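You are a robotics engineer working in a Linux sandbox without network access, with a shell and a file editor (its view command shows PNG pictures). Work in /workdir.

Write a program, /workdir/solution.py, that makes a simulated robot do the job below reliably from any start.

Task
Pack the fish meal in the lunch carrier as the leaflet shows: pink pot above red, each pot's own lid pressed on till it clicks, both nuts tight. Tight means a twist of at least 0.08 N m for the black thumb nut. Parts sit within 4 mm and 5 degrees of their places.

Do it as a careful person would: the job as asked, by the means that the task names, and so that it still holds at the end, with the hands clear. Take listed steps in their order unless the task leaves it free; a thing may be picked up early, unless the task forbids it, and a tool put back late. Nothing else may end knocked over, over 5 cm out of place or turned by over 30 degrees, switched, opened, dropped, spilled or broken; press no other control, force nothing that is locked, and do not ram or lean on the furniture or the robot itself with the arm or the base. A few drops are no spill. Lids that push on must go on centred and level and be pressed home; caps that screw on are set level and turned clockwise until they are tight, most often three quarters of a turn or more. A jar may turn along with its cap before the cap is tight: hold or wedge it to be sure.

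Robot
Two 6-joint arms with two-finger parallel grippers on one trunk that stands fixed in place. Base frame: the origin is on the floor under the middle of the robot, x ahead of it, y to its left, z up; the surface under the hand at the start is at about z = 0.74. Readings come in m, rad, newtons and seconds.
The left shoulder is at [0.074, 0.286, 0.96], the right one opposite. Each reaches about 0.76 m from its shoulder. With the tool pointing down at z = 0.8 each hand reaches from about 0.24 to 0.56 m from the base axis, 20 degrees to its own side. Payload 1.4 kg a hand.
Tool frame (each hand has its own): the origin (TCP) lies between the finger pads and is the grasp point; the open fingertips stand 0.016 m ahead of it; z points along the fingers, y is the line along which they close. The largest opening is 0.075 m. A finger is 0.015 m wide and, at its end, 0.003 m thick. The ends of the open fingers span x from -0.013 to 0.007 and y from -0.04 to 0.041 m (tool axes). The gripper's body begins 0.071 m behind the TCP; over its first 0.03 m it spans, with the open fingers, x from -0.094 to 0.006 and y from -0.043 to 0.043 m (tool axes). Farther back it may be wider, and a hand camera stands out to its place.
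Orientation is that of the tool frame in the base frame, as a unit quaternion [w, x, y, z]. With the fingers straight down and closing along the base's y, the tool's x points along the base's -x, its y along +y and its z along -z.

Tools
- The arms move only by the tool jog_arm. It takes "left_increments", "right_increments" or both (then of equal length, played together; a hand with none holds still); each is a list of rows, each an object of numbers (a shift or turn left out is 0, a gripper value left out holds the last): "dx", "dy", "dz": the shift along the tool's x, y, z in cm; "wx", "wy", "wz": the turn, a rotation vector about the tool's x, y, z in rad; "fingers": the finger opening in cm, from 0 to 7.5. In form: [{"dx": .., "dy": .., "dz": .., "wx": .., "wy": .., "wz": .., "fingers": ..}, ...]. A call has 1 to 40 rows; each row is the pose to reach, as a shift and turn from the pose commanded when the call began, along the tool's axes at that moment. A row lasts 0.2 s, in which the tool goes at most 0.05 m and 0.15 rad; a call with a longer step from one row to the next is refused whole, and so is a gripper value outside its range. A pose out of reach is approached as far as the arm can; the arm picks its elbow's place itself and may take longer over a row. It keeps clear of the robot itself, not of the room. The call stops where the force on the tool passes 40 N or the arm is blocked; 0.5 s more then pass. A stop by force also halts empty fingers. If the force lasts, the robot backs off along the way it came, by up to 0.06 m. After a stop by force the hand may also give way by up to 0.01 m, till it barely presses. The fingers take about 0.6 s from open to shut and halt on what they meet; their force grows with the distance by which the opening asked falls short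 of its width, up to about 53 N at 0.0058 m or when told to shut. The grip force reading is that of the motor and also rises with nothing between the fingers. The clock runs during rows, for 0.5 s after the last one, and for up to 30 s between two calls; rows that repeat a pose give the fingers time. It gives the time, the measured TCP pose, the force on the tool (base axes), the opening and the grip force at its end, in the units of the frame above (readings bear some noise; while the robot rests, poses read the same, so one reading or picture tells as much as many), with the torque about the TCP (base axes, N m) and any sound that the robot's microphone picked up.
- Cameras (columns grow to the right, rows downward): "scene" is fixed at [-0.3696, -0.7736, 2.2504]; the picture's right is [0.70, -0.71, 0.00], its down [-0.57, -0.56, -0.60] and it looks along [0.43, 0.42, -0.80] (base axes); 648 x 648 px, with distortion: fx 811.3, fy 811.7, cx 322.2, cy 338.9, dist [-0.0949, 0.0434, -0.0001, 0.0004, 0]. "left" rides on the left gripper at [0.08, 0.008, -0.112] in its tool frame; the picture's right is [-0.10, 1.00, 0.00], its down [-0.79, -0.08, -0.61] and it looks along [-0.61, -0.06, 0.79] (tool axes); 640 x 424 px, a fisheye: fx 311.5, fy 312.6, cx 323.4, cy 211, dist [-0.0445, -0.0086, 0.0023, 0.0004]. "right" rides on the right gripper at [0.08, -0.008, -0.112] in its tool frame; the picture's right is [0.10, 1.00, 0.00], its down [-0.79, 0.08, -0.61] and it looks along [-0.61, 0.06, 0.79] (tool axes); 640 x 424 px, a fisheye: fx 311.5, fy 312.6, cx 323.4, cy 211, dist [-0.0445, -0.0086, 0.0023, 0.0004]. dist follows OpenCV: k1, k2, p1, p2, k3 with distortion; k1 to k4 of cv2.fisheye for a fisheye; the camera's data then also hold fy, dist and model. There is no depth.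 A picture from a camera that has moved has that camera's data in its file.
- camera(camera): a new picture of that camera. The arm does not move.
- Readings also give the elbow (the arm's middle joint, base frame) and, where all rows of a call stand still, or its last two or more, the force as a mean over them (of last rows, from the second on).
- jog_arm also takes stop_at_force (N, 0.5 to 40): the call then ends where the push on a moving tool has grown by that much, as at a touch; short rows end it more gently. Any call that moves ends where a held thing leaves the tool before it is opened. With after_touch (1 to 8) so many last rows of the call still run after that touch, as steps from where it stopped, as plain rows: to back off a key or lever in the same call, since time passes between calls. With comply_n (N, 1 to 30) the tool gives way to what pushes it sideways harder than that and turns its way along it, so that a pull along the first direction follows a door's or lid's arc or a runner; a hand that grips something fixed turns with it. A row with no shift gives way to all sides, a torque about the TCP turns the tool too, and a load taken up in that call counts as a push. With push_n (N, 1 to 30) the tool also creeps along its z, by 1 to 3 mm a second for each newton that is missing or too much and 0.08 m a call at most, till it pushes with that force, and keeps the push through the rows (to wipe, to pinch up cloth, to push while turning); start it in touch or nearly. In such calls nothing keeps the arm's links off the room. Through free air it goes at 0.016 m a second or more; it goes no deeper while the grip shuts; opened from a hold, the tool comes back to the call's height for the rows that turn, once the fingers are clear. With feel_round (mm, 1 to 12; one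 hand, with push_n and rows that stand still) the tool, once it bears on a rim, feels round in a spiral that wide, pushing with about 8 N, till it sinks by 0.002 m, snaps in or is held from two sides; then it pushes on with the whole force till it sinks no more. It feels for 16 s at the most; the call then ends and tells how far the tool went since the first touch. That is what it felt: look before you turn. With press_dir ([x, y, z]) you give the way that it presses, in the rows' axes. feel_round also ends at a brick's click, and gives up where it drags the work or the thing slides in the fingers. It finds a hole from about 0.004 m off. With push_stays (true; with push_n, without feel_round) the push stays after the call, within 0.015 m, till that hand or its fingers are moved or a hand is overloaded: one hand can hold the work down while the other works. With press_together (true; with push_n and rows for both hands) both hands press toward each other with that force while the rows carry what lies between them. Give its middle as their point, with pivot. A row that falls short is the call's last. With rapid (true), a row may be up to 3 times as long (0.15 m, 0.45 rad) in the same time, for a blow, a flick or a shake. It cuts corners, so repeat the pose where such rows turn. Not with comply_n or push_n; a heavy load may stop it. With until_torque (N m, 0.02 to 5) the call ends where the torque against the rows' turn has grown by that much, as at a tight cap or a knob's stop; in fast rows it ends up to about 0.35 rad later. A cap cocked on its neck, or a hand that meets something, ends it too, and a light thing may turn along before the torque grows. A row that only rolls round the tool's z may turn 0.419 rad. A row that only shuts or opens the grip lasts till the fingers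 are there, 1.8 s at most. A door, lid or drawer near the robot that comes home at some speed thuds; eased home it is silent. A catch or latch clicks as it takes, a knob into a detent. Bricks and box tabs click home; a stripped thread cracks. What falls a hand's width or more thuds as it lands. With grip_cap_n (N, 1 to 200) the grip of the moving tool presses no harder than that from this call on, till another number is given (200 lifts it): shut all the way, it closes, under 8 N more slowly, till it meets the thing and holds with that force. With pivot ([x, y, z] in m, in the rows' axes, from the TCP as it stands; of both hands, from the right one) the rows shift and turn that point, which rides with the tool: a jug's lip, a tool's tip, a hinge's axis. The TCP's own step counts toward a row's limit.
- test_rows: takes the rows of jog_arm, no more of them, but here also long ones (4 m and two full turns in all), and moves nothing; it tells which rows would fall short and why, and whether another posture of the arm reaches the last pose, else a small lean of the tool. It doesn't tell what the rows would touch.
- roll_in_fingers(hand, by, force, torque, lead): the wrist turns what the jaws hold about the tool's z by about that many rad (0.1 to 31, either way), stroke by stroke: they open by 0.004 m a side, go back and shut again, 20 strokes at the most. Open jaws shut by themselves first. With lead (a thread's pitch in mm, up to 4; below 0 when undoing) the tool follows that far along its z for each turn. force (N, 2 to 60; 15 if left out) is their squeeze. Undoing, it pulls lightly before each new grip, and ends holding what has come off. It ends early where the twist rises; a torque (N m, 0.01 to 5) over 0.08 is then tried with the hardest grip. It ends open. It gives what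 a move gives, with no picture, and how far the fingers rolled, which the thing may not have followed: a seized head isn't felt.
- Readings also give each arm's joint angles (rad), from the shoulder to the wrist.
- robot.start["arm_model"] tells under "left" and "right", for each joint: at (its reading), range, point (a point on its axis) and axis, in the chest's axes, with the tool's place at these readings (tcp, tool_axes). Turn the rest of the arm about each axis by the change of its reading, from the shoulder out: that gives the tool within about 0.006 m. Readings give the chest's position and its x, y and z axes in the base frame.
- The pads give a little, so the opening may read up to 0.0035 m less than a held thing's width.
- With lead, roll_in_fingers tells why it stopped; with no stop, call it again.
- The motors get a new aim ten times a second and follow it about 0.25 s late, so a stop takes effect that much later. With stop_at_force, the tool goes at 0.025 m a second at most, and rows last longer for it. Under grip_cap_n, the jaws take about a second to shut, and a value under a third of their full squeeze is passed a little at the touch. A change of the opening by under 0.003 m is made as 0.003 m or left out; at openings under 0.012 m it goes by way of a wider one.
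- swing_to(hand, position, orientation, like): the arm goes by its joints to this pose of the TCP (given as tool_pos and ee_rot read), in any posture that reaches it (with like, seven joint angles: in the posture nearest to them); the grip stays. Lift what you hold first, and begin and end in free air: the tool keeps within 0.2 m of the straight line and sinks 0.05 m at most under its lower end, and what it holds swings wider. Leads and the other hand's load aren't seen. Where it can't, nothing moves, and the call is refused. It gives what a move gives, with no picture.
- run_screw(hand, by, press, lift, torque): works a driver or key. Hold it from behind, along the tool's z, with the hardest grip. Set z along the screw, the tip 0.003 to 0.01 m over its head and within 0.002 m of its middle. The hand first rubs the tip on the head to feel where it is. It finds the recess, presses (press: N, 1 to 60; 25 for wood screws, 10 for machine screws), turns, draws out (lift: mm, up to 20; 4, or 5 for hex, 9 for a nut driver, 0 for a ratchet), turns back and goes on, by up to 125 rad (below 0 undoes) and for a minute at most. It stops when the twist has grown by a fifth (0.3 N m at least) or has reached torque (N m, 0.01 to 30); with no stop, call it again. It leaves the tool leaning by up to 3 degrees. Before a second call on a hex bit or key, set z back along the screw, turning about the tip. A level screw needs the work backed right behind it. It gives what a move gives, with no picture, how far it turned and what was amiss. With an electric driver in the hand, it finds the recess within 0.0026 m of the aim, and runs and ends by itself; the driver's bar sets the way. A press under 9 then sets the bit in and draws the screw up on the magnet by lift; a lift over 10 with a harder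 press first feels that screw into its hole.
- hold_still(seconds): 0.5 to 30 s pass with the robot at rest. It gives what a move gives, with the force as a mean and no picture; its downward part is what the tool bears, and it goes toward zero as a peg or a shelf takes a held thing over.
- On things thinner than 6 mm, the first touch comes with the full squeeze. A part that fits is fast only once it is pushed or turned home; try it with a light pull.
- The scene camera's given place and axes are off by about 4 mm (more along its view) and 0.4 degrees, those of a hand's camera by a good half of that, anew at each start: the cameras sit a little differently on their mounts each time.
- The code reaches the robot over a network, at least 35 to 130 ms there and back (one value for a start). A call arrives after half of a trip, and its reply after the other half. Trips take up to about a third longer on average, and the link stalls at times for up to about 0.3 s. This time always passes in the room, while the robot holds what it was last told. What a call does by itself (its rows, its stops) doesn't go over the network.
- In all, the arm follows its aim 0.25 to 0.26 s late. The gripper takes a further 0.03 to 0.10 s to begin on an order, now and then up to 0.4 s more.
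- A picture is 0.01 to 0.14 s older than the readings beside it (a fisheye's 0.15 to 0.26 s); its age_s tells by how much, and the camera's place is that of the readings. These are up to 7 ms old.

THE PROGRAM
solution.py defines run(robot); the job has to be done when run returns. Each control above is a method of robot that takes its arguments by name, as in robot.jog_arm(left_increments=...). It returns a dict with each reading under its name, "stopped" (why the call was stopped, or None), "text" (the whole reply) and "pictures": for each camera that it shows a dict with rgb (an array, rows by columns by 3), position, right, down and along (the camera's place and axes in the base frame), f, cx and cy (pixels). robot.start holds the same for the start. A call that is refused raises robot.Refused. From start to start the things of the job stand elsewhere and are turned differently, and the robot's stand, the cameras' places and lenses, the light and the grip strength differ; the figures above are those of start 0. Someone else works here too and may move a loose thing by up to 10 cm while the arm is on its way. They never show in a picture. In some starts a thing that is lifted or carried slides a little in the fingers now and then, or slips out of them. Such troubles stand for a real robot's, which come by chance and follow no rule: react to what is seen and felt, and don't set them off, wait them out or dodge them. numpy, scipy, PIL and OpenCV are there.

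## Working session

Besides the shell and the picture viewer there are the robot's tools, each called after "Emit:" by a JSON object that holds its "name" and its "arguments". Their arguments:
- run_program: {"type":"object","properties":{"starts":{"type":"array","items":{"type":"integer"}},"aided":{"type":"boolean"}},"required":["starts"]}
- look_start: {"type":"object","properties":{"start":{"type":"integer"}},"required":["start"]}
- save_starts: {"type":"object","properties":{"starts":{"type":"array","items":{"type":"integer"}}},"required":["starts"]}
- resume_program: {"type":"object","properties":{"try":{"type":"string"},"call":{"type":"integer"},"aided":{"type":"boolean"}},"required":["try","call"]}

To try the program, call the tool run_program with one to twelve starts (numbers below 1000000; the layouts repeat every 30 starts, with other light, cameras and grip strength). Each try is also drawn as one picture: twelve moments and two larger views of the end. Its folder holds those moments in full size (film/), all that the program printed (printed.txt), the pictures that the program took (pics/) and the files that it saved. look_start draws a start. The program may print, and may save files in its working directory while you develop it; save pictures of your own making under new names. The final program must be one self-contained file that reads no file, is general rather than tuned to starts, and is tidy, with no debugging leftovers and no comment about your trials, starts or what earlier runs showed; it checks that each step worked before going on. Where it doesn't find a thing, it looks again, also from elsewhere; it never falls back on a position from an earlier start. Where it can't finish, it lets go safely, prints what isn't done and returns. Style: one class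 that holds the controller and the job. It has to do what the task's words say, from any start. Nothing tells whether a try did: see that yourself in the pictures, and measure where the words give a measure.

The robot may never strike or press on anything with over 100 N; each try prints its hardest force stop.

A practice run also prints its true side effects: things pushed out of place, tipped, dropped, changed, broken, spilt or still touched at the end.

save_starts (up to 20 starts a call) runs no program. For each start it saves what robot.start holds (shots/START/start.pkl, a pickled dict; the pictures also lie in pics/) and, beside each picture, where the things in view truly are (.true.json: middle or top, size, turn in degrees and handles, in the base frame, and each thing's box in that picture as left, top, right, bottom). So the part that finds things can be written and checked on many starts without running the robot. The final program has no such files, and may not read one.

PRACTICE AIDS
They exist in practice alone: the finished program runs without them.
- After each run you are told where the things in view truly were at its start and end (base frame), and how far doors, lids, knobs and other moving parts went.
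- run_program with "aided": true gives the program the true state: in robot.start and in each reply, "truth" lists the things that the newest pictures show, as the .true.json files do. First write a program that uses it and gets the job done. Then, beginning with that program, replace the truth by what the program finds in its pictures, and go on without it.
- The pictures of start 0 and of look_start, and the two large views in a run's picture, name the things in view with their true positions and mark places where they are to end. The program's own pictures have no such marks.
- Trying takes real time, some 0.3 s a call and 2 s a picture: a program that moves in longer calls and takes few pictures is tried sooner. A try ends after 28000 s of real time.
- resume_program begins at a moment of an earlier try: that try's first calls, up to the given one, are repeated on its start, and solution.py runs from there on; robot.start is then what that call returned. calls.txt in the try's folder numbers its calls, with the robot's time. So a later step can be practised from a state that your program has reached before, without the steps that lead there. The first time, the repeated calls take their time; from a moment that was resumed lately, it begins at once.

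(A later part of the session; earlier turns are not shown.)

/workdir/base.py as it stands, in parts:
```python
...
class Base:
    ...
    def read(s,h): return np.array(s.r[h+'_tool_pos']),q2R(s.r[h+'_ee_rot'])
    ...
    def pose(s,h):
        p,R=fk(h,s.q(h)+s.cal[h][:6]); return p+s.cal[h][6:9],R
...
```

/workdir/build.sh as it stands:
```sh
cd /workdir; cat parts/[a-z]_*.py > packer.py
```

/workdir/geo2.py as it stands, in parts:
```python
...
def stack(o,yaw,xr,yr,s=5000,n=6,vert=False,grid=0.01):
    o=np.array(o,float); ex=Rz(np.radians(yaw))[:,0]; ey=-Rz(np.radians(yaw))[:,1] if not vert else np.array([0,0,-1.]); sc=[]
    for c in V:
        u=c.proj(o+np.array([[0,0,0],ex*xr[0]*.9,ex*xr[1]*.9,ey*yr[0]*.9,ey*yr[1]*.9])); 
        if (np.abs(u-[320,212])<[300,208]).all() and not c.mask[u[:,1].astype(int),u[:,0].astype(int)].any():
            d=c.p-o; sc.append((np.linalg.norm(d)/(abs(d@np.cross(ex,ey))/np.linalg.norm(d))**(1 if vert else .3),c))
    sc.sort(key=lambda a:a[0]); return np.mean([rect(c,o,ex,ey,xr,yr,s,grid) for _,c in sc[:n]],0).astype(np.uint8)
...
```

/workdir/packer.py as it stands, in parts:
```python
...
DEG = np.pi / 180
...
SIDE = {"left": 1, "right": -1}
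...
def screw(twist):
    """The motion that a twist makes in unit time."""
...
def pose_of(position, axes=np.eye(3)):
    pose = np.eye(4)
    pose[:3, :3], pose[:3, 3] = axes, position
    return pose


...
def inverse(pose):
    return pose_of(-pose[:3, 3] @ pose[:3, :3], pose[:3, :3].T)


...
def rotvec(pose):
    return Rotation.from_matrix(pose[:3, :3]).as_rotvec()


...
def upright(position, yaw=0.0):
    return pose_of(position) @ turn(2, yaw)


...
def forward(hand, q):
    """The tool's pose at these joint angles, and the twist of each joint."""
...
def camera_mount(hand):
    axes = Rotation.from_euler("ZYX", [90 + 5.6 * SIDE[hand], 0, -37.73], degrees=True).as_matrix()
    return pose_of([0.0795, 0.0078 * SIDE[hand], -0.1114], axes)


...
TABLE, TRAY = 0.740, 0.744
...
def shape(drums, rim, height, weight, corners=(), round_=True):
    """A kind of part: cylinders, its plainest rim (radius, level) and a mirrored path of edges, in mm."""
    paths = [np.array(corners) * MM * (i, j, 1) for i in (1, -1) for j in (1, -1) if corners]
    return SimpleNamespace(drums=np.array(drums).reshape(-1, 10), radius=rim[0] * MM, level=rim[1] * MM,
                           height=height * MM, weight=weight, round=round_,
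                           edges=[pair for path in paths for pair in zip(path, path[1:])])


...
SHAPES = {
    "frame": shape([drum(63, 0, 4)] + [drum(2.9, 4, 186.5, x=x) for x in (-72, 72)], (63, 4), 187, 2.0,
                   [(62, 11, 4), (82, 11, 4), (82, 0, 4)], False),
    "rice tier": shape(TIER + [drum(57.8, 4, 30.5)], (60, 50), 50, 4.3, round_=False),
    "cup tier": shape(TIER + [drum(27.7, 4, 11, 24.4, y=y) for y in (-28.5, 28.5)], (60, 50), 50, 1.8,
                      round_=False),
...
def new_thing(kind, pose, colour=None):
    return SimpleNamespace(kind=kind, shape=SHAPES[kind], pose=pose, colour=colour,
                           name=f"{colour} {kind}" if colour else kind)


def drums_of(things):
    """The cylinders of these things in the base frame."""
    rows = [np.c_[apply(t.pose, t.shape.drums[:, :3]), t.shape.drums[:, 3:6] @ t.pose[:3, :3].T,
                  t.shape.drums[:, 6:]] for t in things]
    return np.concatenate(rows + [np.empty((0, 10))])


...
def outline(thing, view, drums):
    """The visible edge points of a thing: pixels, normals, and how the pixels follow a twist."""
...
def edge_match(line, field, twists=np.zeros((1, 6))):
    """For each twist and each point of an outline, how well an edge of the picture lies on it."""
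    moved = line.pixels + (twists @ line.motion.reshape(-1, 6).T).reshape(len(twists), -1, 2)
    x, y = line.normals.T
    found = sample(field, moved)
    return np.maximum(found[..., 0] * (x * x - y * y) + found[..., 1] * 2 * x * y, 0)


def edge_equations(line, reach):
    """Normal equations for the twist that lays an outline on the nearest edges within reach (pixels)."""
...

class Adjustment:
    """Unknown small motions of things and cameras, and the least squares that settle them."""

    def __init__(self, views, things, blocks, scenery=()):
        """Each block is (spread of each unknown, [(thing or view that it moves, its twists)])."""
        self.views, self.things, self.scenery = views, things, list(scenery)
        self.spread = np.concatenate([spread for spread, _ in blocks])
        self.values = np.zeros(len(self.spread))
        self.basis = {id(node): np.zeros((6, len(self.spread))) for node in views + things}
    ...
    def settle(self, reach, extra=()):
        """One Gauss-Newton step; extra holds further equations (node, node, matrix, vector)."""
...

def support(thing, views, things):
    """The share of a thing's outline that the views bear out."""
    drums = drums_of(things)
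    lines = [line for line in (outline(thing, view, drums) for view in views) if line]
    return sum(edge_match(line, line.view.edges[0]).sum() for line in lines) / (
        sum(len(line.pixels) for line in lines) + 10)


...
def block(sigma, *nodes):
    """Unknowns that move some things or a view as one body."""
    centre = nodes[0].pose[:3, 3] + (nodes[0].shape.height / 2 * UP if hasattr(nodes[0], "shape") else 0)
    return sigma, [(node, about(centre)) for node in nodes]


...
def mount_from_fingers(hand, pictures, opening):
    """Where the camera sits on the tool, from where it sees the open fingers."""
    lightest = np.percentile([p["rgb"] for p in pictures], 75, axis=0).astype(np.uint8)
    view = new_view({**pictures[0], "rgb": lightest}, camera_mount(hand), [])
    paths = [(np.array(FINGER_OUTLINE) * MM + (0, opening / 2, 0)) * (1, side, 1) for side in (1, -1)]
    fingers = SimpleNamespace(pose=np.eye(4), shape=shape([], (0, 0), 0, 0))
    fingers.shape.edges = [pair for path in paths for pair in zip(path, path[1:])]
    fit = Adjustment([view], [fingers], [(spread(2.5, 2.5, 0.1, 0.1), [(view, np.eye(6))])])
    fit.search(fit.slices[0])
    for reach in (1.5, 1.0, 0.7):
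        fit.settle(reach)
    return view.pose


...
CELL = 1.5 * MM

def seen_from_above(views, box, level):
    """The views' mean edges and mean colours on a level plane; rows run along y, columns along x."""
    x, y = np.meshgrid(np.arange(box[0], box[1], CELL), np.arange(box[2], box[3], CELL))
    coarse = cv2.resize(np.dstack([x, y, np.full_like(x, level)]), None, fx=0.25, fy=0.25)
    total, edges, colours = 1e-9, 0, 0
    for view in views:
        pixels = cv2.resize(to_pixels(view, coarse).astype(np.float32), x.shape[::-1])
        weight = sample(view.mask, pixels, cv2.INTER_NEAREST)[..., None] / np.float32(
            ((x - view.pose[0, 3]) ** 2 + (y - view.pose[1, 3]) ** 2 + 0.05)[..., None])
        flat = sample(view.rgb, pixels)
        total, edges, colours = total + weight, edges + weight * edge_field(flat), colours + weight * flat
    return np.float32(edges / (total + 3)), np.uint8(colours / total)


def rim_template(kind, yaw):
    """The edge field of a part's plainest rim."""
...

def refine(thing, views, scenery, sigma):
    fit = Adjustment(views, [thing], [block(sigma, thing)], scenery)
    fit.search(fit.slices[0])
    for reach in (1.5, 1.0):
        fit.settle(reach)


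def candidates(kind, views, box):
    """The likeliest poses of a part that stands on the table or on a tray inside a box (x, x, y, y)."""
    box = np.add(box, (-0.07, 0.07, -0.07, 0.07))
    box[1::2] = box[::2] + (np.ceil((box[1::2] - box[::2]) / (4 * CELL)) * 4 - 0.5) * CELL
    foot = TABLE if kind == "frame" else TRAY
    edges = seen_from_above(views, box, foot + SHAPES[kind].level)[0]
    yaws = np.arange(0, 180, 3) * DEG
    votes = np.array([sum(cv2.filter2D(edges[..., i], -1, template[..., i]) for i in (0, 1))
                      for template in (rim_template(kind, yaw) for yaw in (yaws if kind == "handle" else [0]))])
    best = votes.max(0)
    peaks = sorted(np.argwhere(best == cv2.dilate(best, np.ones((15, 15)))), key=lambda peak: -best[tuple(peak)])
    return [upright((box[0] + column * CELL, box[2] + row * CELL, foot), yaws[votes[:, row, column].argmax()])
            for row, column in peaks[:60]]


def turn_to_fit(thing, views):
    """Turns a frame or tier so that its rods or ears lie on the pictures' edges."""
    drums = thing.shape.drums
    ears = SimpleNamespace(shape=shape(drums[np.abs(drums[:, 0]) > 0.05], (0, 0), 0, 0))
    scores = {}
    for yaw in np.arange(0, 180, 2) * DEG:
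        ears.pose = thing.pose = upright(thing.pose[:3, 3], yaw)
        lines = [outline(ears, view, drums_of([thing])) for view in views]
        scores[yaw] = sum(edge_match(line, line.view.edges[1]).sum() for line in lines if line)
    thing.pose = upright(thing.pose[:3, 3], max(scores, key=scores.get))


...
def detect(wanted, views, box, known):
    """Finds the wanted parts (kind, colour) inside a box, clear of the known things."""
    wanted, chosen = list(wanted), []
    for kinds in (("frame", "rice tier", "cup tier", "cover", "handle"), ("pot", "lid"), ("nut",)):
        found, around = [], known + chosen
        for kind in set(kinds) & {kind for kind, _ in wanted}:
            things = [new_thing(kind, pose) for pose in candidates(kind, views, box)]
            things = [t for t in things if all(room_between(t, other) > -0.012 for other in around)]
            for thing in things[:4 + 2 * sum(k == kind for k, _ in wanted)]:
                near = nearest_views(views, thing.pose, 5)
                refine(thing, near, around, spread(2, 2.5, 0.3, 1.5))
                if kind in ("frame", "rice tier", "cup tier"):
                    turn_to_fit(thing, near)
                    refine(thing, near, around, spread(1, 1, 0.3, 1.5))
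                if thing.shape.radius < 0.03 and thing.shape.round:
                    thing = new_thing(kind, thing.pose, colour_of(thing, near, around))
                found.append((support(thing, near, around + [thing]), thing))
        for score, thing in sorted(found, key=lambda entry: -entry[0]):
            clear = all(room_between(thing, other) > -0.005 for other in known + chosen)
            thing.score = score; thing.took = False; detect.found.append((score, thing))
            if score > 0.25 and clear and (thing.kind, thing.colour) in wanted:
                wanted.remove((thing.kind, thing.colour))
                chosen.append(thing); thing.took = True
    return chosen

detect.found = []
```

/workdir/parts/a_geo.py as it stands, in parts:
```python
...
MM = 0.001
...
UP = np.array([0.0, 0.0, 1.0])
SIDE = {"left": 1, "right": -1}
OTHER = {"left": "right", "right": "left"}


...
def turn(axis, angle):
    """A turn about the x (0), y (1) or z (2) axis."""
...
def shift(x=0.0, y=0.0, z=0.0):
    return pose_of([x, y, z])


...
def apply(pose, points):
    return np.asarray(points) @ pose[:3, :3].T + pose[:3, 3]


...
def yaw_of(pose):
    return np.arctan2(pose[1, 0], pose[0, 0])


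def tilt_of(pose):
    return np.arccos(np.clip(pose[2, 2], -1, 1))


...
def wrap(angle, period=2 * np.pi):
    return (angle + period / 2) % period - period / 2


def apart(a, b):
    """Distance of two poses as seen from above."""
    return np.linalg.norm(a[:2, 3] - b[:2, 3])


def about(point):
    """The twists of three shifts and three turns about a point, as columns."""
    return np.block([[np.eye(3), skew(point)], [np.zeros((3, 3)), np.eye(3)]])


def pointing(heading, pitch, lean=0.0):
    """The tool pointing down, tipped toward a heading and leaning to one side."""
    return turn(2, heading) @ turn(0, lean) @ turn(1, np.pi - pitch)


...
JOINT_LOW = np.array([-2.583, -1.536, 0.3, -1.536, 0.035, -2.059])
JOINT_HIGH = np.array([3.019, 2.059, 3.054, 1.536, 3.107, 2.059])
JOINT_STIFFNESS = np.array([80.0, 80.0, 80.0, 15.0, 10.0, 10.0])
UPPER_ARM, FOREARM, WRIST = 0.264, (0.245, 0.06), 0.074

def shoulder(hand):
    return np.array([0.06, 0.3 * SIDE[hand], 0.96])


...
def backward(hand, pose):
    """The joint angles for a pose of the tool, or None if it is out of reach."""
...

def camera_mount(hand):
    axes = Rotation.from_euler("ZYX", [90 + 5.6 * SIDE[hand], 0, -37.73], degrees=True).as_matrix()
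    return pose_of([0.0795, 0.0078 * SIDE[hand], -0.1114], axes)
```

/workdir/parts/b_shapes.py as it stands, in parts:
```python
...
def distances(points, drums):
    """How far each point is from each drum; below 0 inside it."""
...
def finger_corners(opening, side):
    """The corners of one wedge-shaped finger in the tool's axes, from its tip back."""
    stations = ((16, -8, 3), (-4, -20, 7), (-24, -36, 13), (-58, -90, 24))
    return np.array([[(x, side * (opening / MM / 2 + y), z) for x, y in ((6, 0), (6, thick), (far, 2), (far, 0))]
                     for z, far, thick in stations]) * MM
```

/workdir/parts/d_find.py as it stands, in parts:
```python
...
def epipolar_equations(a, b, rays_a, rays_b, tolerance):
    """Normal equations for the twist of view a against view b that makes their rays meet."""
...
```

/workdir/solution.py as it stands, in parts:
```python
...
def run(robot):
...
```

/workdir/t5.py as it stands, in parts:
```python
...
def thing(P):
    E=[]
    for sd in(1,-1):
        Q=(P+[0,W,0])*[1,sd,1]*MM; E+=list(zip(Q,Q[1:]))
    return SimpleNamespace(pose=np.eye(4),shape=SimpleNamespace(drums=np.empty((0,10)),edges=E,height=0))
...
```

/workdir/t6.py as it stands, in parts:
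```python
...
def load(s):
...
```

```bash
cd /workdir
python - <<'E'
import re
p='parts/c_vision.py'; s=open(p).read()
i=s.index('class Adjustment'); j=s.index('def support')
s=s[:i]+'''def new_fit(views, things, blocks, scenery=()):
    """Unknown small motions of things and cameras, in blocks: (spreads, [(thing or view, its twists)])."""
    ends = np.cumsum([len(sigma) for sigma, _ in blocks])
    fit = SimpleNamespace(views=views, things=things, scenery=list(scenery), values=np.zeros(ends[-1]),
                          spread=np.concatenate([sigma for sigma, _ in blocks]),
                          parts=[slice(end - len(sigma), end) for end, (sigma, _) in zip(ends, blocks)],
                          basis={id(node): np.zeros((6, ends[-1])) for node in views + things})
    for part, (_, members) in zip(fit.parts, blocks):
        for node, twists in members:
            fit.basis[id(node)][:, part] = twists
    return fit


def relative(fit, a, b):
    return fit.basis[id(a)] - fit.basis[id(b)]


def outlines(fit, views, part=slice(None)):
    drums = drums_of(fit.things + fit.scenery)
    lines = (outline(t, v, drums) for t in fit.things for v in views if relative(fit, t, v)[:, part].any())
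    return [line for line in lines if line]


def advance(fit, step):
    fit.values += step
    for node in fit.views + fit.things:
        node.pose = screw(fit.basis[id(node)] @ step) @ node.pose


def search(fit, index, views, size=1.0):
    """Tries many values for one block, ever closer round those that suit these views best."""
    part, random = fit.parts[index], np.random.default_rng(0)
    lines, sigma = outlines(fit, views, part), fit.spread[part] * size
    elite = np.zeros((1, len(sigma)))
    for count, scale, blur in ((2000, 1, 1), (600, 0.3, 1), (600, 0.15, 0), (400, 0.06, 0)):
        noise = random.normal(size=(count, len(sigma))) * sigma * scale
        trials = np.r_[elite, elite[random.integers(len(elite), size=count)] + noise]
        score = -0.7 * (((trials + fit.values[part]) / sigma) ** 2).sum(1)
        for line in lines:
            twists = trials @ relative(fit, line.thing, line.view)[:, part].T
            weight = (1 + blur) / np.sqrt(1 + np.bincount(line.curve)[line.curve] / 20)
            score += edge_match(line, line.view.edges[blur], twists) @ weight
        elite = trials[np.argsort(-score)[:20]]
    step = np.zeros(len(fit.spread))
    step[part] = elite[0]
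    advance(fit, step)


def polish(fit, reach, extra=()):
    """One Gauss-Newton step; extra holds further equations (node, node, matrix, vector)."""
    matrix, vector = np.diag(fit.spread ** -2), -fit.values / fit.spread ** 2
    terms = [(line.thing, line.view, *edge_equations(line, reach)) for line in outlines(fit, fit.views)]
    for a, b, local_matrix, local_vector in terms + list(extra):
        basis = relative(fit, a, b)
        matrix += basis.T @ local_matrix @ basis
        vector += basis.T @ local_vector
    advance(fit, np.linalg.solve(matrix, vector))


'''+s[j:]
open(p,'w').write(s)
p='parts/d_find.py'; s=open(p).read()
s=s.replace('''    fit = Adjustment([view], [fingers], [(spread(2.5, 2.5, 0.1, 0.1), [(view, np.eye(6))])])
    fit.search(fit.slices[0])
    for reach in (1.5, 1.0, 0.7):
        fit.settle(reach)''','''    fit = new_fit([view], [fingers], [(spread(2.5, 2.5, 0.1, 0.1), [(view, np.eye(6))])])
    search(fit, 0, [view])
    for reach in (1.5, 1.0, 0.7):
        polish(fit, reach)''')
s=s.replace('''def refine(thing, views, scenery, sigma):
    fit = Adjustment(views, [thing], [block(sigma, thing)], scenery)
    fit.search(fit.slices[0])
    for reach in (1.5, 1.0):
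        fit.settle(reach)''','''def refine(things, views, scenery, sigma):
    """Moves some things as one body to where the views show them."""
    fit = new_fit(views, things, [block(sigma, *things)], scenery)
    search(fit, 0, views)
    for reach in (1.5, 1.0):
        polish(fit, reach)''')
s=s.replace('refine(thing, near','refine([thing], near')
s=s.replace('''            thing.score = score; thing.took = False; detect.found.append((score, thing))\n''','').replace('; thing.took = True','').replace('\ndetect.found = []\n','')
s=s.replace('''def seen_from_above(views, box, level):
    """The views' mean edges and mean colours on a level plane; rows run along y, columns along x."""
    x, y = np.meshgrid(np.arange(box[0], box[1], CELL), np.arange(box[2], box[3], CELL))
''','''def seen_from_above(views, box, level):
    """The views' mean edges and mean colours on a level plane; rows run along y, columns along x."""
    x, y = np.meshgrid(*[low + CELL * np.arange(4 * int((high - low) / CELL / 4)) for low, high in (box[:2], box[2:])])
''')
i=s.index('def candidates'); j=s.index('def turn_to_fit')
s=s[:i]+'''def candidates(kind, views, box, foot):
    """The likeliest poses of a part that stands at some height inside a box (x, x, y, y)."""
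    box = np.add(box, (-0.07, 0.07, -0.07, 0.07))
    edges = seen_from_above(views, box, foot + SHAPES[kind].level)[0]
    best, yaws = np.full(edges.shape[:2], -np.inf, np.float32), np.zeros(edges.shape[:2])
    for yaw in np.arange(0, 180 if kind == "handle" else 1, 3) * DEG:
        template = rim_template(kind, yaw)
        votes = sum(cv2.filter2D(edges[..., i], -1, template[..., i]) for i in (0, 1))
        yaws[votes > best], best = yaw, np.maximum(best, votes)
    peaks = sorted(np.argwhere(best == cv2.dilate(best, np.ones((15, 15)))), key=lambda peak: -best[tuple(peak)])
    return [upright((box[0] + column * CELL, box[2] + row * CELL, foot), yaws[row, column])
            for row, column in peaks[:60]]


'''+s[j:]
s=s.replace('''            things = [new_thing(kind, pose) for pose in candidates(kind, views, box)]
''','''            poses = candidates(kind, views, box, TABLE if kind == "frame" else TRAY)
            things = [new_thing(kind, pose) for pose in poses]
''')
s=s.replace('for kind in set(kinds) & {kind for kind, _ in wanted}:','for kind in sorted(set(kinds) & {kind for kind, _ in wanted}):')
open(p,'w').write(s)
E
tail -30 parts/d_find.py
python - <<'E'
import pickle,numpy as np,sys
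sys.path.insert(0,'/workdir')
import subprocess; subprocess.run('sh build.sh',shell=True)
from packer import *
for s in range(20):
    r=pickle.load(open(f'shots/{s}/start.pkl','rb')); o=[]
    for h in SIDE:
        p=r['pictures'][h]; T=pose_of(r[h+'_tool_pos'],Rotation.from_quat(np.roll(r[h+'_ee_rot'],-1)).as_matrix())
        C=pose_of(p['position'],Rotation.from_matrix(np.array([p['right'],p['down'],p['along']]).T).as_matrix())
        D=inverse(T)@C@inverse(camera_mount(h)); o+=[np.round(D[:3,3]*1e3,1),np.round(rotvec(D)/DEG,2),np.round(T[:3,3],2)]
    print(s,*o)
E
```

```text
    def distance(view):
        shown = sample(view.mask, to_pixels(view, pose[None, None, :3, 3]), cv2.INTER_NEAREST)[0, 0]
        return np.linalg.norm(view.pose[:3, 3] - pose[:3, 3]) + (not shown)
    return sorted(views, key=distance)[:count]


def detect(wanted, views, box, known):
    """Finds the wanted parts (kind, colour) inside a box, clear of the known things."""
    wanted, chosen = list(wanted), []
    for kinds in (("frame", "rice tier", "cup tier", "cover", "handle"), ("pot", "lid"), ("nut",)):
        found, around = [], known + chosen
        for kind in sorted(set(kinds) & {kind for kind, _ in wanted}):
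            poses = candidates(kind, views, box, TABLE if kind == "frame" else TRAY)
            things = [new_thing(kind, pose) for pose in poses]
            things = [t for t in things if all(room_between(t, other) > -0.012 for other in around)]
            for thing in things[:4 + 2 * sum(k == kind for k, _ in wanted)]:
                near = nearest_views(views, thing.pose, 5)
                refine([thing], near, around, spread(2, 2.5, 0.3, 1.5))
                if kind in ("frame", "rice tier", "cup tier"):
                    turn_to_fit(thing, near)
                    refine([thing], near, around, spread(1, 1, 0.3, 1.5))
                if thing.shape.radius < 0.03 and thing.shape.round:
                    thing = new_thing(kind, thing.pose, colour_of(thing, near, around))
                found.append((support(thing, near, around + [thing]), thing))
        for score, thing in sorted(found, key=lambda entry: -entry[0]):
            clear = all(room_between(thing, other) > -0.005 for other in known + chosen)
            if score > 0.25 and clear and (thing.kind, thing.colour) in wanted:
                wanted.remove((thing.kind, thing.colour))
                chosen.append(thing)
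    return chosen
0 [ 0.1  0.  -0.1] [ 0.01 -0.04 -0.1 ] [0.27 0.05 0.97] [-0.5 -0.4 -0.3] [-0.04  0.02 -0.03] [ 0.33 -0.21  0.97]
1 [ 0.1 -0.1 -0.2] [ 0.09 -0.03  0.09] [0.26 0.06 1.  ] [-0.3 -0.6 -0.2] [0.1  0.06 0.09] [ 0.34 -0.25  1.02]
2 [-0.2  0.5  0. ] [-0.09 -0.11 -0.11] [0.27 0.04 0.97] [0.1 0.9 0. ] [-0.13 -0.06 -0.07] [ 0.34 -0.27  0.97]
3 [-0.1  0.1  0. ] [-0.04 -0.06  0.02] [0.27 0.05 0.97] [ 0.8 -0.6 -0.1] [ 0.05 -0.13  0.06] [ 0.21 -0.52  0.96]
4 [-0.6  0.3 -0.2] [-0.07 -0.02 -0.09] [0.27 0.05 0.97] [ 0.4  0.5 -0.3] [-0.07 -0.01 -0.11] [ 0.29 -0.27  0.96]
5 [-0.6 -0.1  0.3] [ 0.02 -0.08  0.05] [0.27 0.04 0.97] [-0.2  0.6 -0.2] [ 0.13 -0.06  0.08] [ 0.3  -0.29  1.02]
6 [ 0.  -0.5  0.6] [ 0.04 -0.03  0.1 ] [0.27 0.03 0.97] [-0.6 -0.6 -0. ] [0.12 0.03 0.2 ] [ 0.31 -0.3   0.96]
7 [ 0.2 -0.2  0.4] [-0.11 -0.05 -0.08] [0.27 0.05 1.01] [ 0.3 -0.4 -0.1] [-0.07 -0.09  0.01] [ 0.2  -0.52  1.01]
8 [0.3 0.2 0.4] [ 0.14  0.   -0.13] [0.27 0.04 0.97] [ 0.4 -0.4 -0.2] [ 0.04 -0.04 -0.06] [ 0.28 -0.28  1.03]
9 [-0.2 -0.   0.2] [-0.06  0.1   0.02] [0.35 0.18 0.97] [-0.8 -0.1 -0.1] [-0.   -0.01  0.05] [ 0.31 -0.12  0.99]
10 [-0.4 -0.1 -0.1] [ 0.   -0.12 -0.07] [0.27 0.05 0.97] [-0.8  0.5 -0.3] [-0.14 -0.06 -0.05] [ 0.24 -0.49  1.03]
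11 [ 0.4 -0.3  0.2] [ 0.05 -0.04 -0.07] [ 0.27 -0.03  0.97] [-0.2 -0.8 -0. ] [ 0.    0.04 -0.11] [ 0.32 -0.42  0.97]
12 [-0.3  0.2 -0. ] [-0.02  0.08  0.01] [0.27 0.06 0.97] [ 0.5  0.9 -0. ] [-0.05  0.04  0.05] [ 0.32 -0.23  0.96]
13 [-0.1  0.   0.2] [ 0.1  -0.08  0.02] [0.27 0.06 0.96] [ 0.4  0.2 -0. ] [0.09 0.02 0.08] [ 0.34 -0.19  0.97]
14 [-0.4 -0.3  0.1] [ 0.17 -0.03  0.02] [0.31 0.35 0.96] [-0.4  0.1 -0.3] [ 0.03 -0.12  0.08] [ 0.28 -0.35  0.99]
15 [-0.  -0.3  0. ] [-0.02  0.02  0.03] [0.28 0.44 0.96] [-0.6  0.3 -0.1] [-0.04 -0.02  0.01] [ 0.3  -0.14  0.99]
16 [-0.1 -0.4  0.6] [ 0.06  0.06 -0.01] [0.27 0.05 0.97] [-0.6 -0.3 -0.5] [-0.01  0.03  0.05] [ 0.31 -0.24  0.96]
17 [0.2 0.1 0.3] [ 0.01 -0.03 -0.05] [0.3  0.13 1.  ] [ 1.  -0.4  0.1] [ 0.02  0.02 -0.05] [ 0.25 -0.47  0.97]
18 [-0.2 -0.2 -0.1] [0.03 0.03 0.05] [0.25 0.1  1.02] [-0.4  0.6 -0.3] [ 0.05 -0.01  0.08] [ 0.3  -0.14  1.01]
19 [0.5 0.3 0. ] [ 0.01 -0.01 -0.01] [0.31 0.12 0.97] [ 0.7 -0.2 -0.2] [ 0.01 -0.08 -0.02] [ 0.24 -0.48  0.96]
```

```bash
cd /workdir; python - <<'E'
import pickle,numpy as np
from packer import *
np.set_printoptions(precision=2,suppress=True,linewidth=200)
for s in (2,12,5):
    L=pickle.load(open(f'runs/018_start{s}/log.pkl','rb')); print(s)
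    for n,k,rep in L:
        if 't' in rep: r=rep
        if n=='camera':
            h=k['camera']; p=rep['pic']; T=pose_of(r[h+'_tool_pos'],Rotation.from_quat(np.roll(r[h+'_ee_rot'],-1)).as_matrix())
            C=pose_of(p['position'],Rotation.from_matrix(np.array([p['right'],p['down'],p['along']]).T).as_matrix())
            D=inverse(T)@C@inverse(camera_mount(h)); q=np.delete(r[h+'_joint angles'],2); E=inverse(forward(h,q)[0])@T
            if s==2 or h=='right': print(h,D[:3,3]*1e3,rotvec(D)/DEG,'   joints vs pose',E[:3,3]*1e3,rotvec(E)/DEG)
E
```

```text
2
left [-0.24  0.51  0.02] [-0.03  0.01  0.  ]    joints vs pose [0.13 0.09 0.34] [-0.04  0.01 -0.11]
left [0.08 0.3  0.44] [-0.08  0.07 -0.12]    joints vs pose [ 0.2   0.3  -0.37] [-0.02  0.04  0.16]
left [0.66 0.65 0.28] [-0.06  0.1  -0.07]    joints vs pose [-0.21 -0.22 -0.36] [-0.05 -0.11  0.03]
left [0.1  0.43 0.12] [-0.15 -0.03  0.01]    joints vs pose [-0.53 -0.14 -0.21] [ 0.12 -0.1  -0.12]
left [0.6  0.66 0.15] [-0.15  0.03 -0.06]    joints vs pose [ 0.13 -0.29  0.15] [0.12 0.   0.04]
left [-0.43  0.41  0.21] [-0.08 -0.13  0.05]    joints vs pose [ 0.43  0.04 -0.21] [ 0.05  0.05 -0.09]
left [0.03 0.4  0.37] [-0.1  -0.03 -0.12]    joints vs pose [-0.21 -0.35  0.15] [ 0.01 -0.03  0.08]
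left [0.38 0.81 0.05] [-0.09  0.02 -0.03]    joints vs pose [0.3  0.32 0.33] [-0.02  0.08 -0.09]
right [0.15 0.92 0.1 ] [-0.07 -0.01 -0.09]    joints vs pose [ 0.38  0.25 -0.16] [-0.02  0.04  0.  ]
right [-0.78  0.63 -0.19] [ 0.04 -0.14  0.03]    joints vs pose [ 0.25  0.24 -0.11] [0.01 0.04 0.03]
right [-0.22  0.96 -0.05] [-0.11 -0.12 -0.08]    joints vs pose [-0.1  -0.21  0.1 ] [ 0.04  0.02 -0.02]
right [ 0.5   1.08 -0.42] [-0.1  -0.07 -0.13]    joints vs pose [-0.11  0.12 -0.08] [-0.06 -0.04  0.07]
right [ 0.24  1.   -0.67] [-0.05 -0.01  0.01]    joints vs pose [-0.18 -0.48 -0.15] [ 0.02 -0.1  -0.  ]
right [0.91 0.2  0.  ] [ 0.02  0.03 -0.03]    joints vs pose [-0.22 -0.06 -0.29] [-0.14 -0.01 -0.02]
right [ 0.33  1.06 -0.23] [-0.17 -0.07 -0.12]    joints vs pose [-0.1   0.24  0.03] [0.02 0.01 0.13]
right [-0.13  1.    0.02] [-0.05 -0.01  0.03]    joints vs pose [ 0.46  0.18 -0.01] [-0.05  0.03 -0.03]
12
right [ 0.23  0.7  -0.32] [ 0.03  0.07 -0.02]    joints vs pose [-0.1  -0.09  0.44] [0.05 0.02 0.  ]
right [-0.86  0.35 -0.1 ] [-0.07 -0.02  0.08]    joints vs pose [ 0.17 -0.26  0.03] [ 0.08  0.11 -0.06]
right [-0.31  0.62  0.09] [0.06 0.   0.1 ]    joints vs pose [-0.13 -0.24 -0.07] [-0.01  0.04 -0.11]
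right [ 0.52  0.46 -0.1 ] [0.05 0.03 0.05]    joints vs pose [ 0.04  0.61 -0.19] [-0.07  0.   -0.04]
right [ 0.28  0.67 -0.08] [-0.04  0.    0.08]    joints vs pose [-0.46 -0.05  0.27] [ 0.06  0.01 -0.03]
right [ 0.83 -0.14 -0.21] [ 0.12 -0.1   0.07]    joints vs pose [-0.25 -0.16 -0.12] [-0.04  0.04 -0.08]
right [ 0.48  0.83 -0.47] [ 0.08 -0.03 -0.01]    joints vs pose [ 0.39 -0.03  0.04] [-0.04  0.15 -0.03]
right [-0.06  0.14  0.34] [-0.02  0.05  0.13]    joints vs pose [ 0.34 -0.13 -0.01] [ 0.    0.01 -0.  ]
5
right [-0.5   0.45 -0.3 ] [ 0.13 -0.01  0.06]    joints vs pose [-0.35 -0.25  0.14] [-0.02 -0.13  0.  ]
right [-0.57 -0.23 -0.07] [0.17 0.08 0.03]    joints vs pose [-0.04  0.11  0.23] [-0.09 -0.02  0.05]
right [-0.51  0.26  0.19] [ 0.09 -0.04 -0.04]    joints vs pose [ 0.04 -0.1   0.02] [0.   0.08 0.02]
right [-0.33  0.69 -0.36] [ 0.04 -0.12 -0.02]    joints vs pose [-0.16 -0.42 -0.43] [ 0.06 -0.04  0.13]
right [ 0.06  0.83 -0.09] [ 0.05 -0.08 -0.04]    joints vs pose [-0.52  0.07  0.02] [ 0.01 -0.02 -0.01]
right [ 0.29  0.48 -0.31] [-0.03 -0.11  0.1 ]    joints vs pose [ 0.19 -0.3   0.05] [-0.01  0.04 -0.1 ]
right [-0.21  0.75 -0.71] [ 0.03 -0.07  0.08]    joints vs pose [ 0.37 -0.03  0.09] [ 0.06  0.01 -0.09]
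right [-0.63  0.51  0.02] [ 0.07 -0.01  0.04]    joints vs pose [ 0.13 -0.4  -0.44] [ 0.04 -0.07  0.01]
```

```bash
cd /workdir
cat >> parts/d_find.py <<'E'


def find_trays(views):
    """The corners of the trays, from their colour."""
    box = (0.14, 0.86, -0.66, 0.66)
    hsv = cv2.cvtColor(np.float32(seen_from_above(views, box, TRAY + 0.003)[1] / 255), cv2.COLOR_RGB2HSV)
    green = np.uint8((np.abs(hsv[..., 0] - TINTS["tray"][0]) < 35) & (hsv[..., 1] > 0.3))
    patches = cv2.findContours(cv2.morphologyEx(green, cv2.MORPH_OPEN, np.ones((3, 3))), cv2.RETR_EXTERNAL,
                               cv2.CHAIN_APPROX_SIMPLE)[0]
    return [np.float32(cv2.boxPoints(cv2.minAreaRect(patch)) * CELL + box[::2])
            for patch in patches if cv2.contourArea(cv2.convexHull(patch)) * CELL ** 2 > 0.03]


def depth_in(trays, pose):
    """How far inside a tray's edge a place is; below 0 beside the trays."""
    return max((cv2.pointPolygonTest(tray, tuple(pose[:2, 3]), True) for tray in trays), default=-1.0)


def rims_of(trays):
    """The trays' rims as lying cylinders."""
    rows = [np.empty((0, 10))]
    for tray in trays:
        corners = tray + 0.025 * (tray.mean(0) - tray)
        for start, run in zip(corners, np.roll(corners, -1, 0) - corners):
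            length = np.linalg.norm(run)
            rows.append([[*start, TRAY + 0.003, *run / length, 0, length, 0.004, 0, False]])
    return np.concatenate(rows)


def camera_pose(arm, q):
    return placed(arm, q) @ screw(arm.fix[9:]) @ arm.mount


def calibrate(arms, views, things, pairs, tolerances):
    """Settles each arm's errors (joint angles, foot, camera mount) so that all its views agree."""
    blocks = []
    for arm in arms:
        members = []
        for view in views:
            if view.arm is arm:
                tool, twists = forward(arm.hand, view.q + arm.fix[:6])
                mount = about(tool[:3, 3]) @ np.kron(np.eye(2), tool[:3, :3])
                members.append((view, np.c_[twists, np.eye(6)[:, :3], mount]))
        blocks.append((np.r_[JOINT_ERROR, 0.01, 0.01, 0.005, spread(0.5, 0.5, 0.25, 0.25)], members))
    blocks += [(JOINT_PLAY, [(view, forward(view.arm.hand, view.q)[1])]) for view in views]
    blocks += [block(spread(5, 1.5, 0.3, 3), thing) for thing in things]
    fit = new_fit(views, things, blocks)
    known = np.concatenate([arm.fix for arm in arms] + [view.play for view in views])
    fit.values[:len(known)] = known
    for tolerance in tolerances:
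        polish(fit, 1.5, [epipolar_equations(*pair, tolerance) for pair in pairs])
        for arm, part in zip(arms, fit.parts):
            arm.fix = fit.values[part].copy()
        for view, part in zip(views, fit.parts[len(arms):]):
            view.play = fit.values[part].copy()
            view.pose = camera_pose(view.arm, view.q + view.play)
E
python - <<'E'
p='/workdir/parts/a_geo.py'; s=open(p).read()
s=s.replace('''UPPER_ARM, FOREARM''','''JOINT_ERROR = np.array([0.5, 0.4, 0.5, 3.0, 2.5, 3.0]) * DEG
JOINT_PLAY = np.array([0.1, 0.1, 0.12, 0.17, 0.14, 0.12]) * DEG
UPPER_ARM, FOREARM''',1)
s=s.replace('''OTHER = {"left": "right", "right": "left"}\n''','')
s=s.replace('''def camera_mount(hand):''','''def placed(arm, q):
    """Where the tool truly is at these joint readings."""
    return shift(*arm.fix[6:9]) @ forward(arm.hand, q + arm.fix[:6])[0]


def angles_for(arm, pose):
    q = backward(arm.hand, shift(*-arm.fix[6:9]) @ pose)
    return None if q is None else q - arm.fix[:6]


def slack(arm, pose):
    """How far the joints stay from their stops at a pose; below 0 if it is out of reach."""
    q = angles_for(arm, pose)
    return -1.0 if q is None else min((q - JOINT_LOW).min(), (JOINT_HIGH - q).min())


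def camera_mount(hand):''')
open(p,'w').write(s)
E
cat > parts/e_reach.py <<'E'


# ---------------------------------------------------------------- grips and ways

def handling(hand, tips, opening, parting, squeeze, width, entry=0, hover=30, pitch=22, pitches=range(-15, 58, 6)):
    """In mm, N and degrees: the fingertips' height on the part, the openings before, after and while holding
    it, how far it sinks after meeting the carrier, the gap for a first look, and the best pitch of the hand."""
    return SimpleNamespace(hand=hand, tips=tips * MM, opening=opening * MM, parting=parting * MM, squeeze=squeeze,
                           width=width * MM, entry=entry * MM, hover=hover * MM, pitch=pitch * DEG,
                           pitches=np.array(pitches) * DEG)


HANDLING = {
    "frame": handling(None, 155, 30, 30, 200, 5.5, pitch=26, pitches=(14, 26, 38)),
    "rice tier": handling("left", 31.5, 18, 14, 200, 2.6, 36.5, 50, 22, (8, 15, 22, 29, 36, 43)),
    "cup tier": handling("left", 30.5, 18, 14, 200, 2.6, 36.5, 50, 22, (8, 15, 22, 29, 36, 43)),
    "pot": handling("right", 17, 62, 55, 12, 46.5, hover=52),
    "lid": handling("right", 1.5, 68, 60, 12, 52.7),
    "cover": handling("left", 9.5, 40, 36, 25, 23.2, hover=50, pitch=15),
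    "handle": handling("right", 36, 36, 30, 200, 13.2, hover=20, pitch=-5, pitches=(-15, -5, 5, 15)),
    "nut": handling("right", 3, 42, 33, 20, 25, hover=20, pitch=12),
}
PAD, TIPS, SLEEVE = np.array([[1, 0, 16], [4, 0, 16], [-2, 0, 7]]) * MM


def grip_at(height, pitch):
    """The tool's pose with its pads on the z axis and its tips at this height."""
    return shift(z=height + 5 * MM * abs(np.sin(pitch))) @ pointing(0, pitch) @ pose_of(-PAD)


def grips_of(kind):
    """Yields the ways to hold a part: a cost, and the tool's pose in the part's axes."""
    how, spots = HANDLING[kind], [np.eye(4)]
    if kind == "frame":
        spots = [shift(ROD_X) @ turn(2, heading * DEG) for heading in range(0, 360, 15)]
    elif "tier" in kind:
        spots = [turn(2, heading * DEG) @ shift(y=y) for y in (-0.0595, 0.0595) for heading in range(-40, 41, 10)]
    for spot, pitch in product(spots, how.pitches):
        cost = abs(pitch - how.pitch) / (20 * DEG)
        if kind == "handle":
            for lean in range(-36, 37, 9):
                yield cost + abs(lean) / 30, shift(z=how.tips) @ pointing(0, pitch, lean * DEG) @ pose_of(-SLEEVE)
        else:
            yield cost, spot @ grip_at(how.tips, pitch)


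def lattice(corners):
    """Points on the faces of a block with eight corners."""
    corners = np.reshape(corners, (2, 2, 2, 3))
    for axis in range(3):
        first, last = corners.take(0, axis), corners.take(1, axis)
        corners = np.linspace(first, last, int(np.linalg.norm(last - first, axis=-1).max() / 0.008) + 2, axis=axis)
    outer = np.ones(corners.shape[:3], bool)
    outer[1:-1, 1:-1, 1:-1] = False
    return corners[outer]


# The gripper's rail, its motor, the camera and the camera's bracket.
HAND_BODY = np.concatenate([lattice(np.array(list(product(*box))) * MM) for box in (
    ((-94, 6), (-43, 43), (-100, -71)), ((-72, -16), (-28, 28), (-190, -100)),
    ((72, 102), (-20, 20), (-138, -108)), ((-16, 80), (-15, 15), (-160, -140)))])


def hand_points(opening):
    fingers = [finger_corners(opening, side)[:, [0, 1, 3, 2]] for side in (1, -1)]
    return np.concatenate([HAND_BODY] + [lattice(finger[i:i + 2]) for finger in fingers for i in range(3)])


def foot_points(thing):
    """Points round the lower rims of a thing, in its own axes."""
    angles = np.arange(32) * np.pi / 16
    circle = np.c_[np.cos(angles), np.sin(angles), 0 * angles]
    return np.concatenate([row[:3] + row[7] * circle for row in thing.shape.drums])


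def clearance(pose, points, drums):
    """The least distance from a hand's points to the drums, the table and the robot's body, up to 2 cm."""
    points = apply(pose, points)
    trunk = np.maximum(points[:, 0] - 0.165, points[:, 2] - 0.85).min()
    room = min(0.02, trunk, points[:len(HAND_BODY), 2].min() - TRAY - 0.003)
    ends = np.stack([drums[:, :3], drums[:, :3] + drums[:, 3:6] * drums[:, 6:7]])
    low, high = ends.min(0) - drums[:, 7:8] - 0.02, ends.max(0) + drums[:, 7:8] + 0.02
    for i in np.flatnonzero(((low < points.max(0)) & (high > points.min(0))).all(1)):
        near = points[((points > low[i]) & (points < high[i])).all(1)]
        room = distances(near, drums[i:i + 1]).min(initial=room)
    return room


def headroom(points, drums, floor):
    """How far the points have to rise to pass well over the drums and a floor."""
    middle, lying = drums[:, :3] + drums[:, 3:6] * drums[:, 6:7] / 2, np.abs(drums[:, 5]) < 0.5
    radius = np.where(lying, drums[:, 6] / 2, drums[:, 7])
    top = middle[:, 2] + np.where(lying, drums[:, 7], drums[:, 6] / 2)
    near = np.hypot(points[:, :1] - middle[:, 0], points[:, 1:2] - middle[:, 1]) < radius + 0.015
    return (np.where(near, top + 0.02, floor).max(1, initial=floor) - points[:, 2]).max()


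def between(a, b, step):
    """Poses on the straight line from a (left out) to b, at most a step apart."""
    run, spin = b[:3, 3] - a[:3, 3], rotvec(b @ inverse(a))
    count = int(max(np.linalg.norm(run), np.linalg.norm(spin) / 4) / step) + 1
    return [pose_of(a[:3, 3] + share * run, Rotation.from_rotvec(share * spin).as_matrix() @ a[:3, :3])
            for share in np.arange(1, count + 1) / count]


def azimuth_of(arm, pose):
    x, y, _ = pose[:3, 3] - shoulder(arm.hand)
    return np.arctan2(y, x)


def arc(arm, a, b, height):
    """Poses at one height that swing round the shoulder from over a to over b and keep a load upright."""
    def polar(pose):
        azimuth = azimuth_of(arm, pose)
        heading = azimuth + wrap(np.arctan2(-pose[0, 1], pose[1, 1]) - azimuth)
        tilt = rotvec(turn(2, -heading) @ pose @ turn(1, np.pi))
        return np.array([apart(pose, pose_of(shoulder(arm.hand))), azimuth, heading, *tilt])

    start, end = polar(a), polar(b)
    count = int(max(apart(a, b) / 0.025, np.abs(end - start)[2:].max() / 0.11)) + 2
    return [upright([*shoulder(arm.hand)[:2], height], azimuth) @ shift(radius) @ turn(2, heading - azimuth)
            @ screw(np.array([0, 0, 0, *tilt])) @ turn(1, np.pi)
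            for radius, azimuth, heading, *tilt in np.linspace(start, end, count)]


def within_reach(arm, pose):
    """The pose, or the nearest one toward or away from the shoulder that the arm takes with ease."""
    azimuth = azimuth_of(arm, pose)
    for pull in sorted(np.arange(-40, 21) * 0.005, key=abs):
        moved = shift(pull * np.cos(azimuth), pull * np.sin(azimuth)) @ pose
        if slack(arm, moved) > 0.1:
            return moved
    raise RuntimeError("a pose on the way is out of reach")


# ---------------------------------------------------------------- places in the carrier

def new_seat(base, offset, mouth=0.0):
    """A place on another part (or on the table, with no base); what guides a part in stands a mouth higher."""
    return SimpleNamespace(base=base, offset=offset, mouth=mouth)


def seat_pose(seat):
    mouth = (seat.base.pose if seat.base else np.eye(4)) @ seat.offset @ shift(z=seat.mouth)
    return upright(mouth[:3, 3] - seat.mouth * UP, yaw_of(mouth))


def rod_seat(frame, height, x=0.0):
    return new_seat(frame, shift(x, 0, height), ROD_TOP - height)


def side_miss(thing, seat):
    """How far, as seen from above, a part's holes or its foot are from being over its place."""
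    points = np.array([[x, 0, HANDLING[thing.kind].entry] for x in ((0,) if thing.shape.round else (-ROD_X, ROD_X))])
    return np.linalg.norm((apply(thing.pose, points) - apply(seat_pose(seat), points))[:, :2], axis=1).max()


def height_over(thing, seat):
    return thing.pose[2, 3] - seat_pose(seat)[2, 3]


def seated(thing, seat):
    rocking = thing.shape.radius * np.sin(tilt_of(inverse(seat.base.pose) @ thing.pose))
    return side_miss(thing, seat) < 3 * MM and height_over(thing, seat) + rocking / 2 < 3 * MM
E
```

```text
(no output)
```

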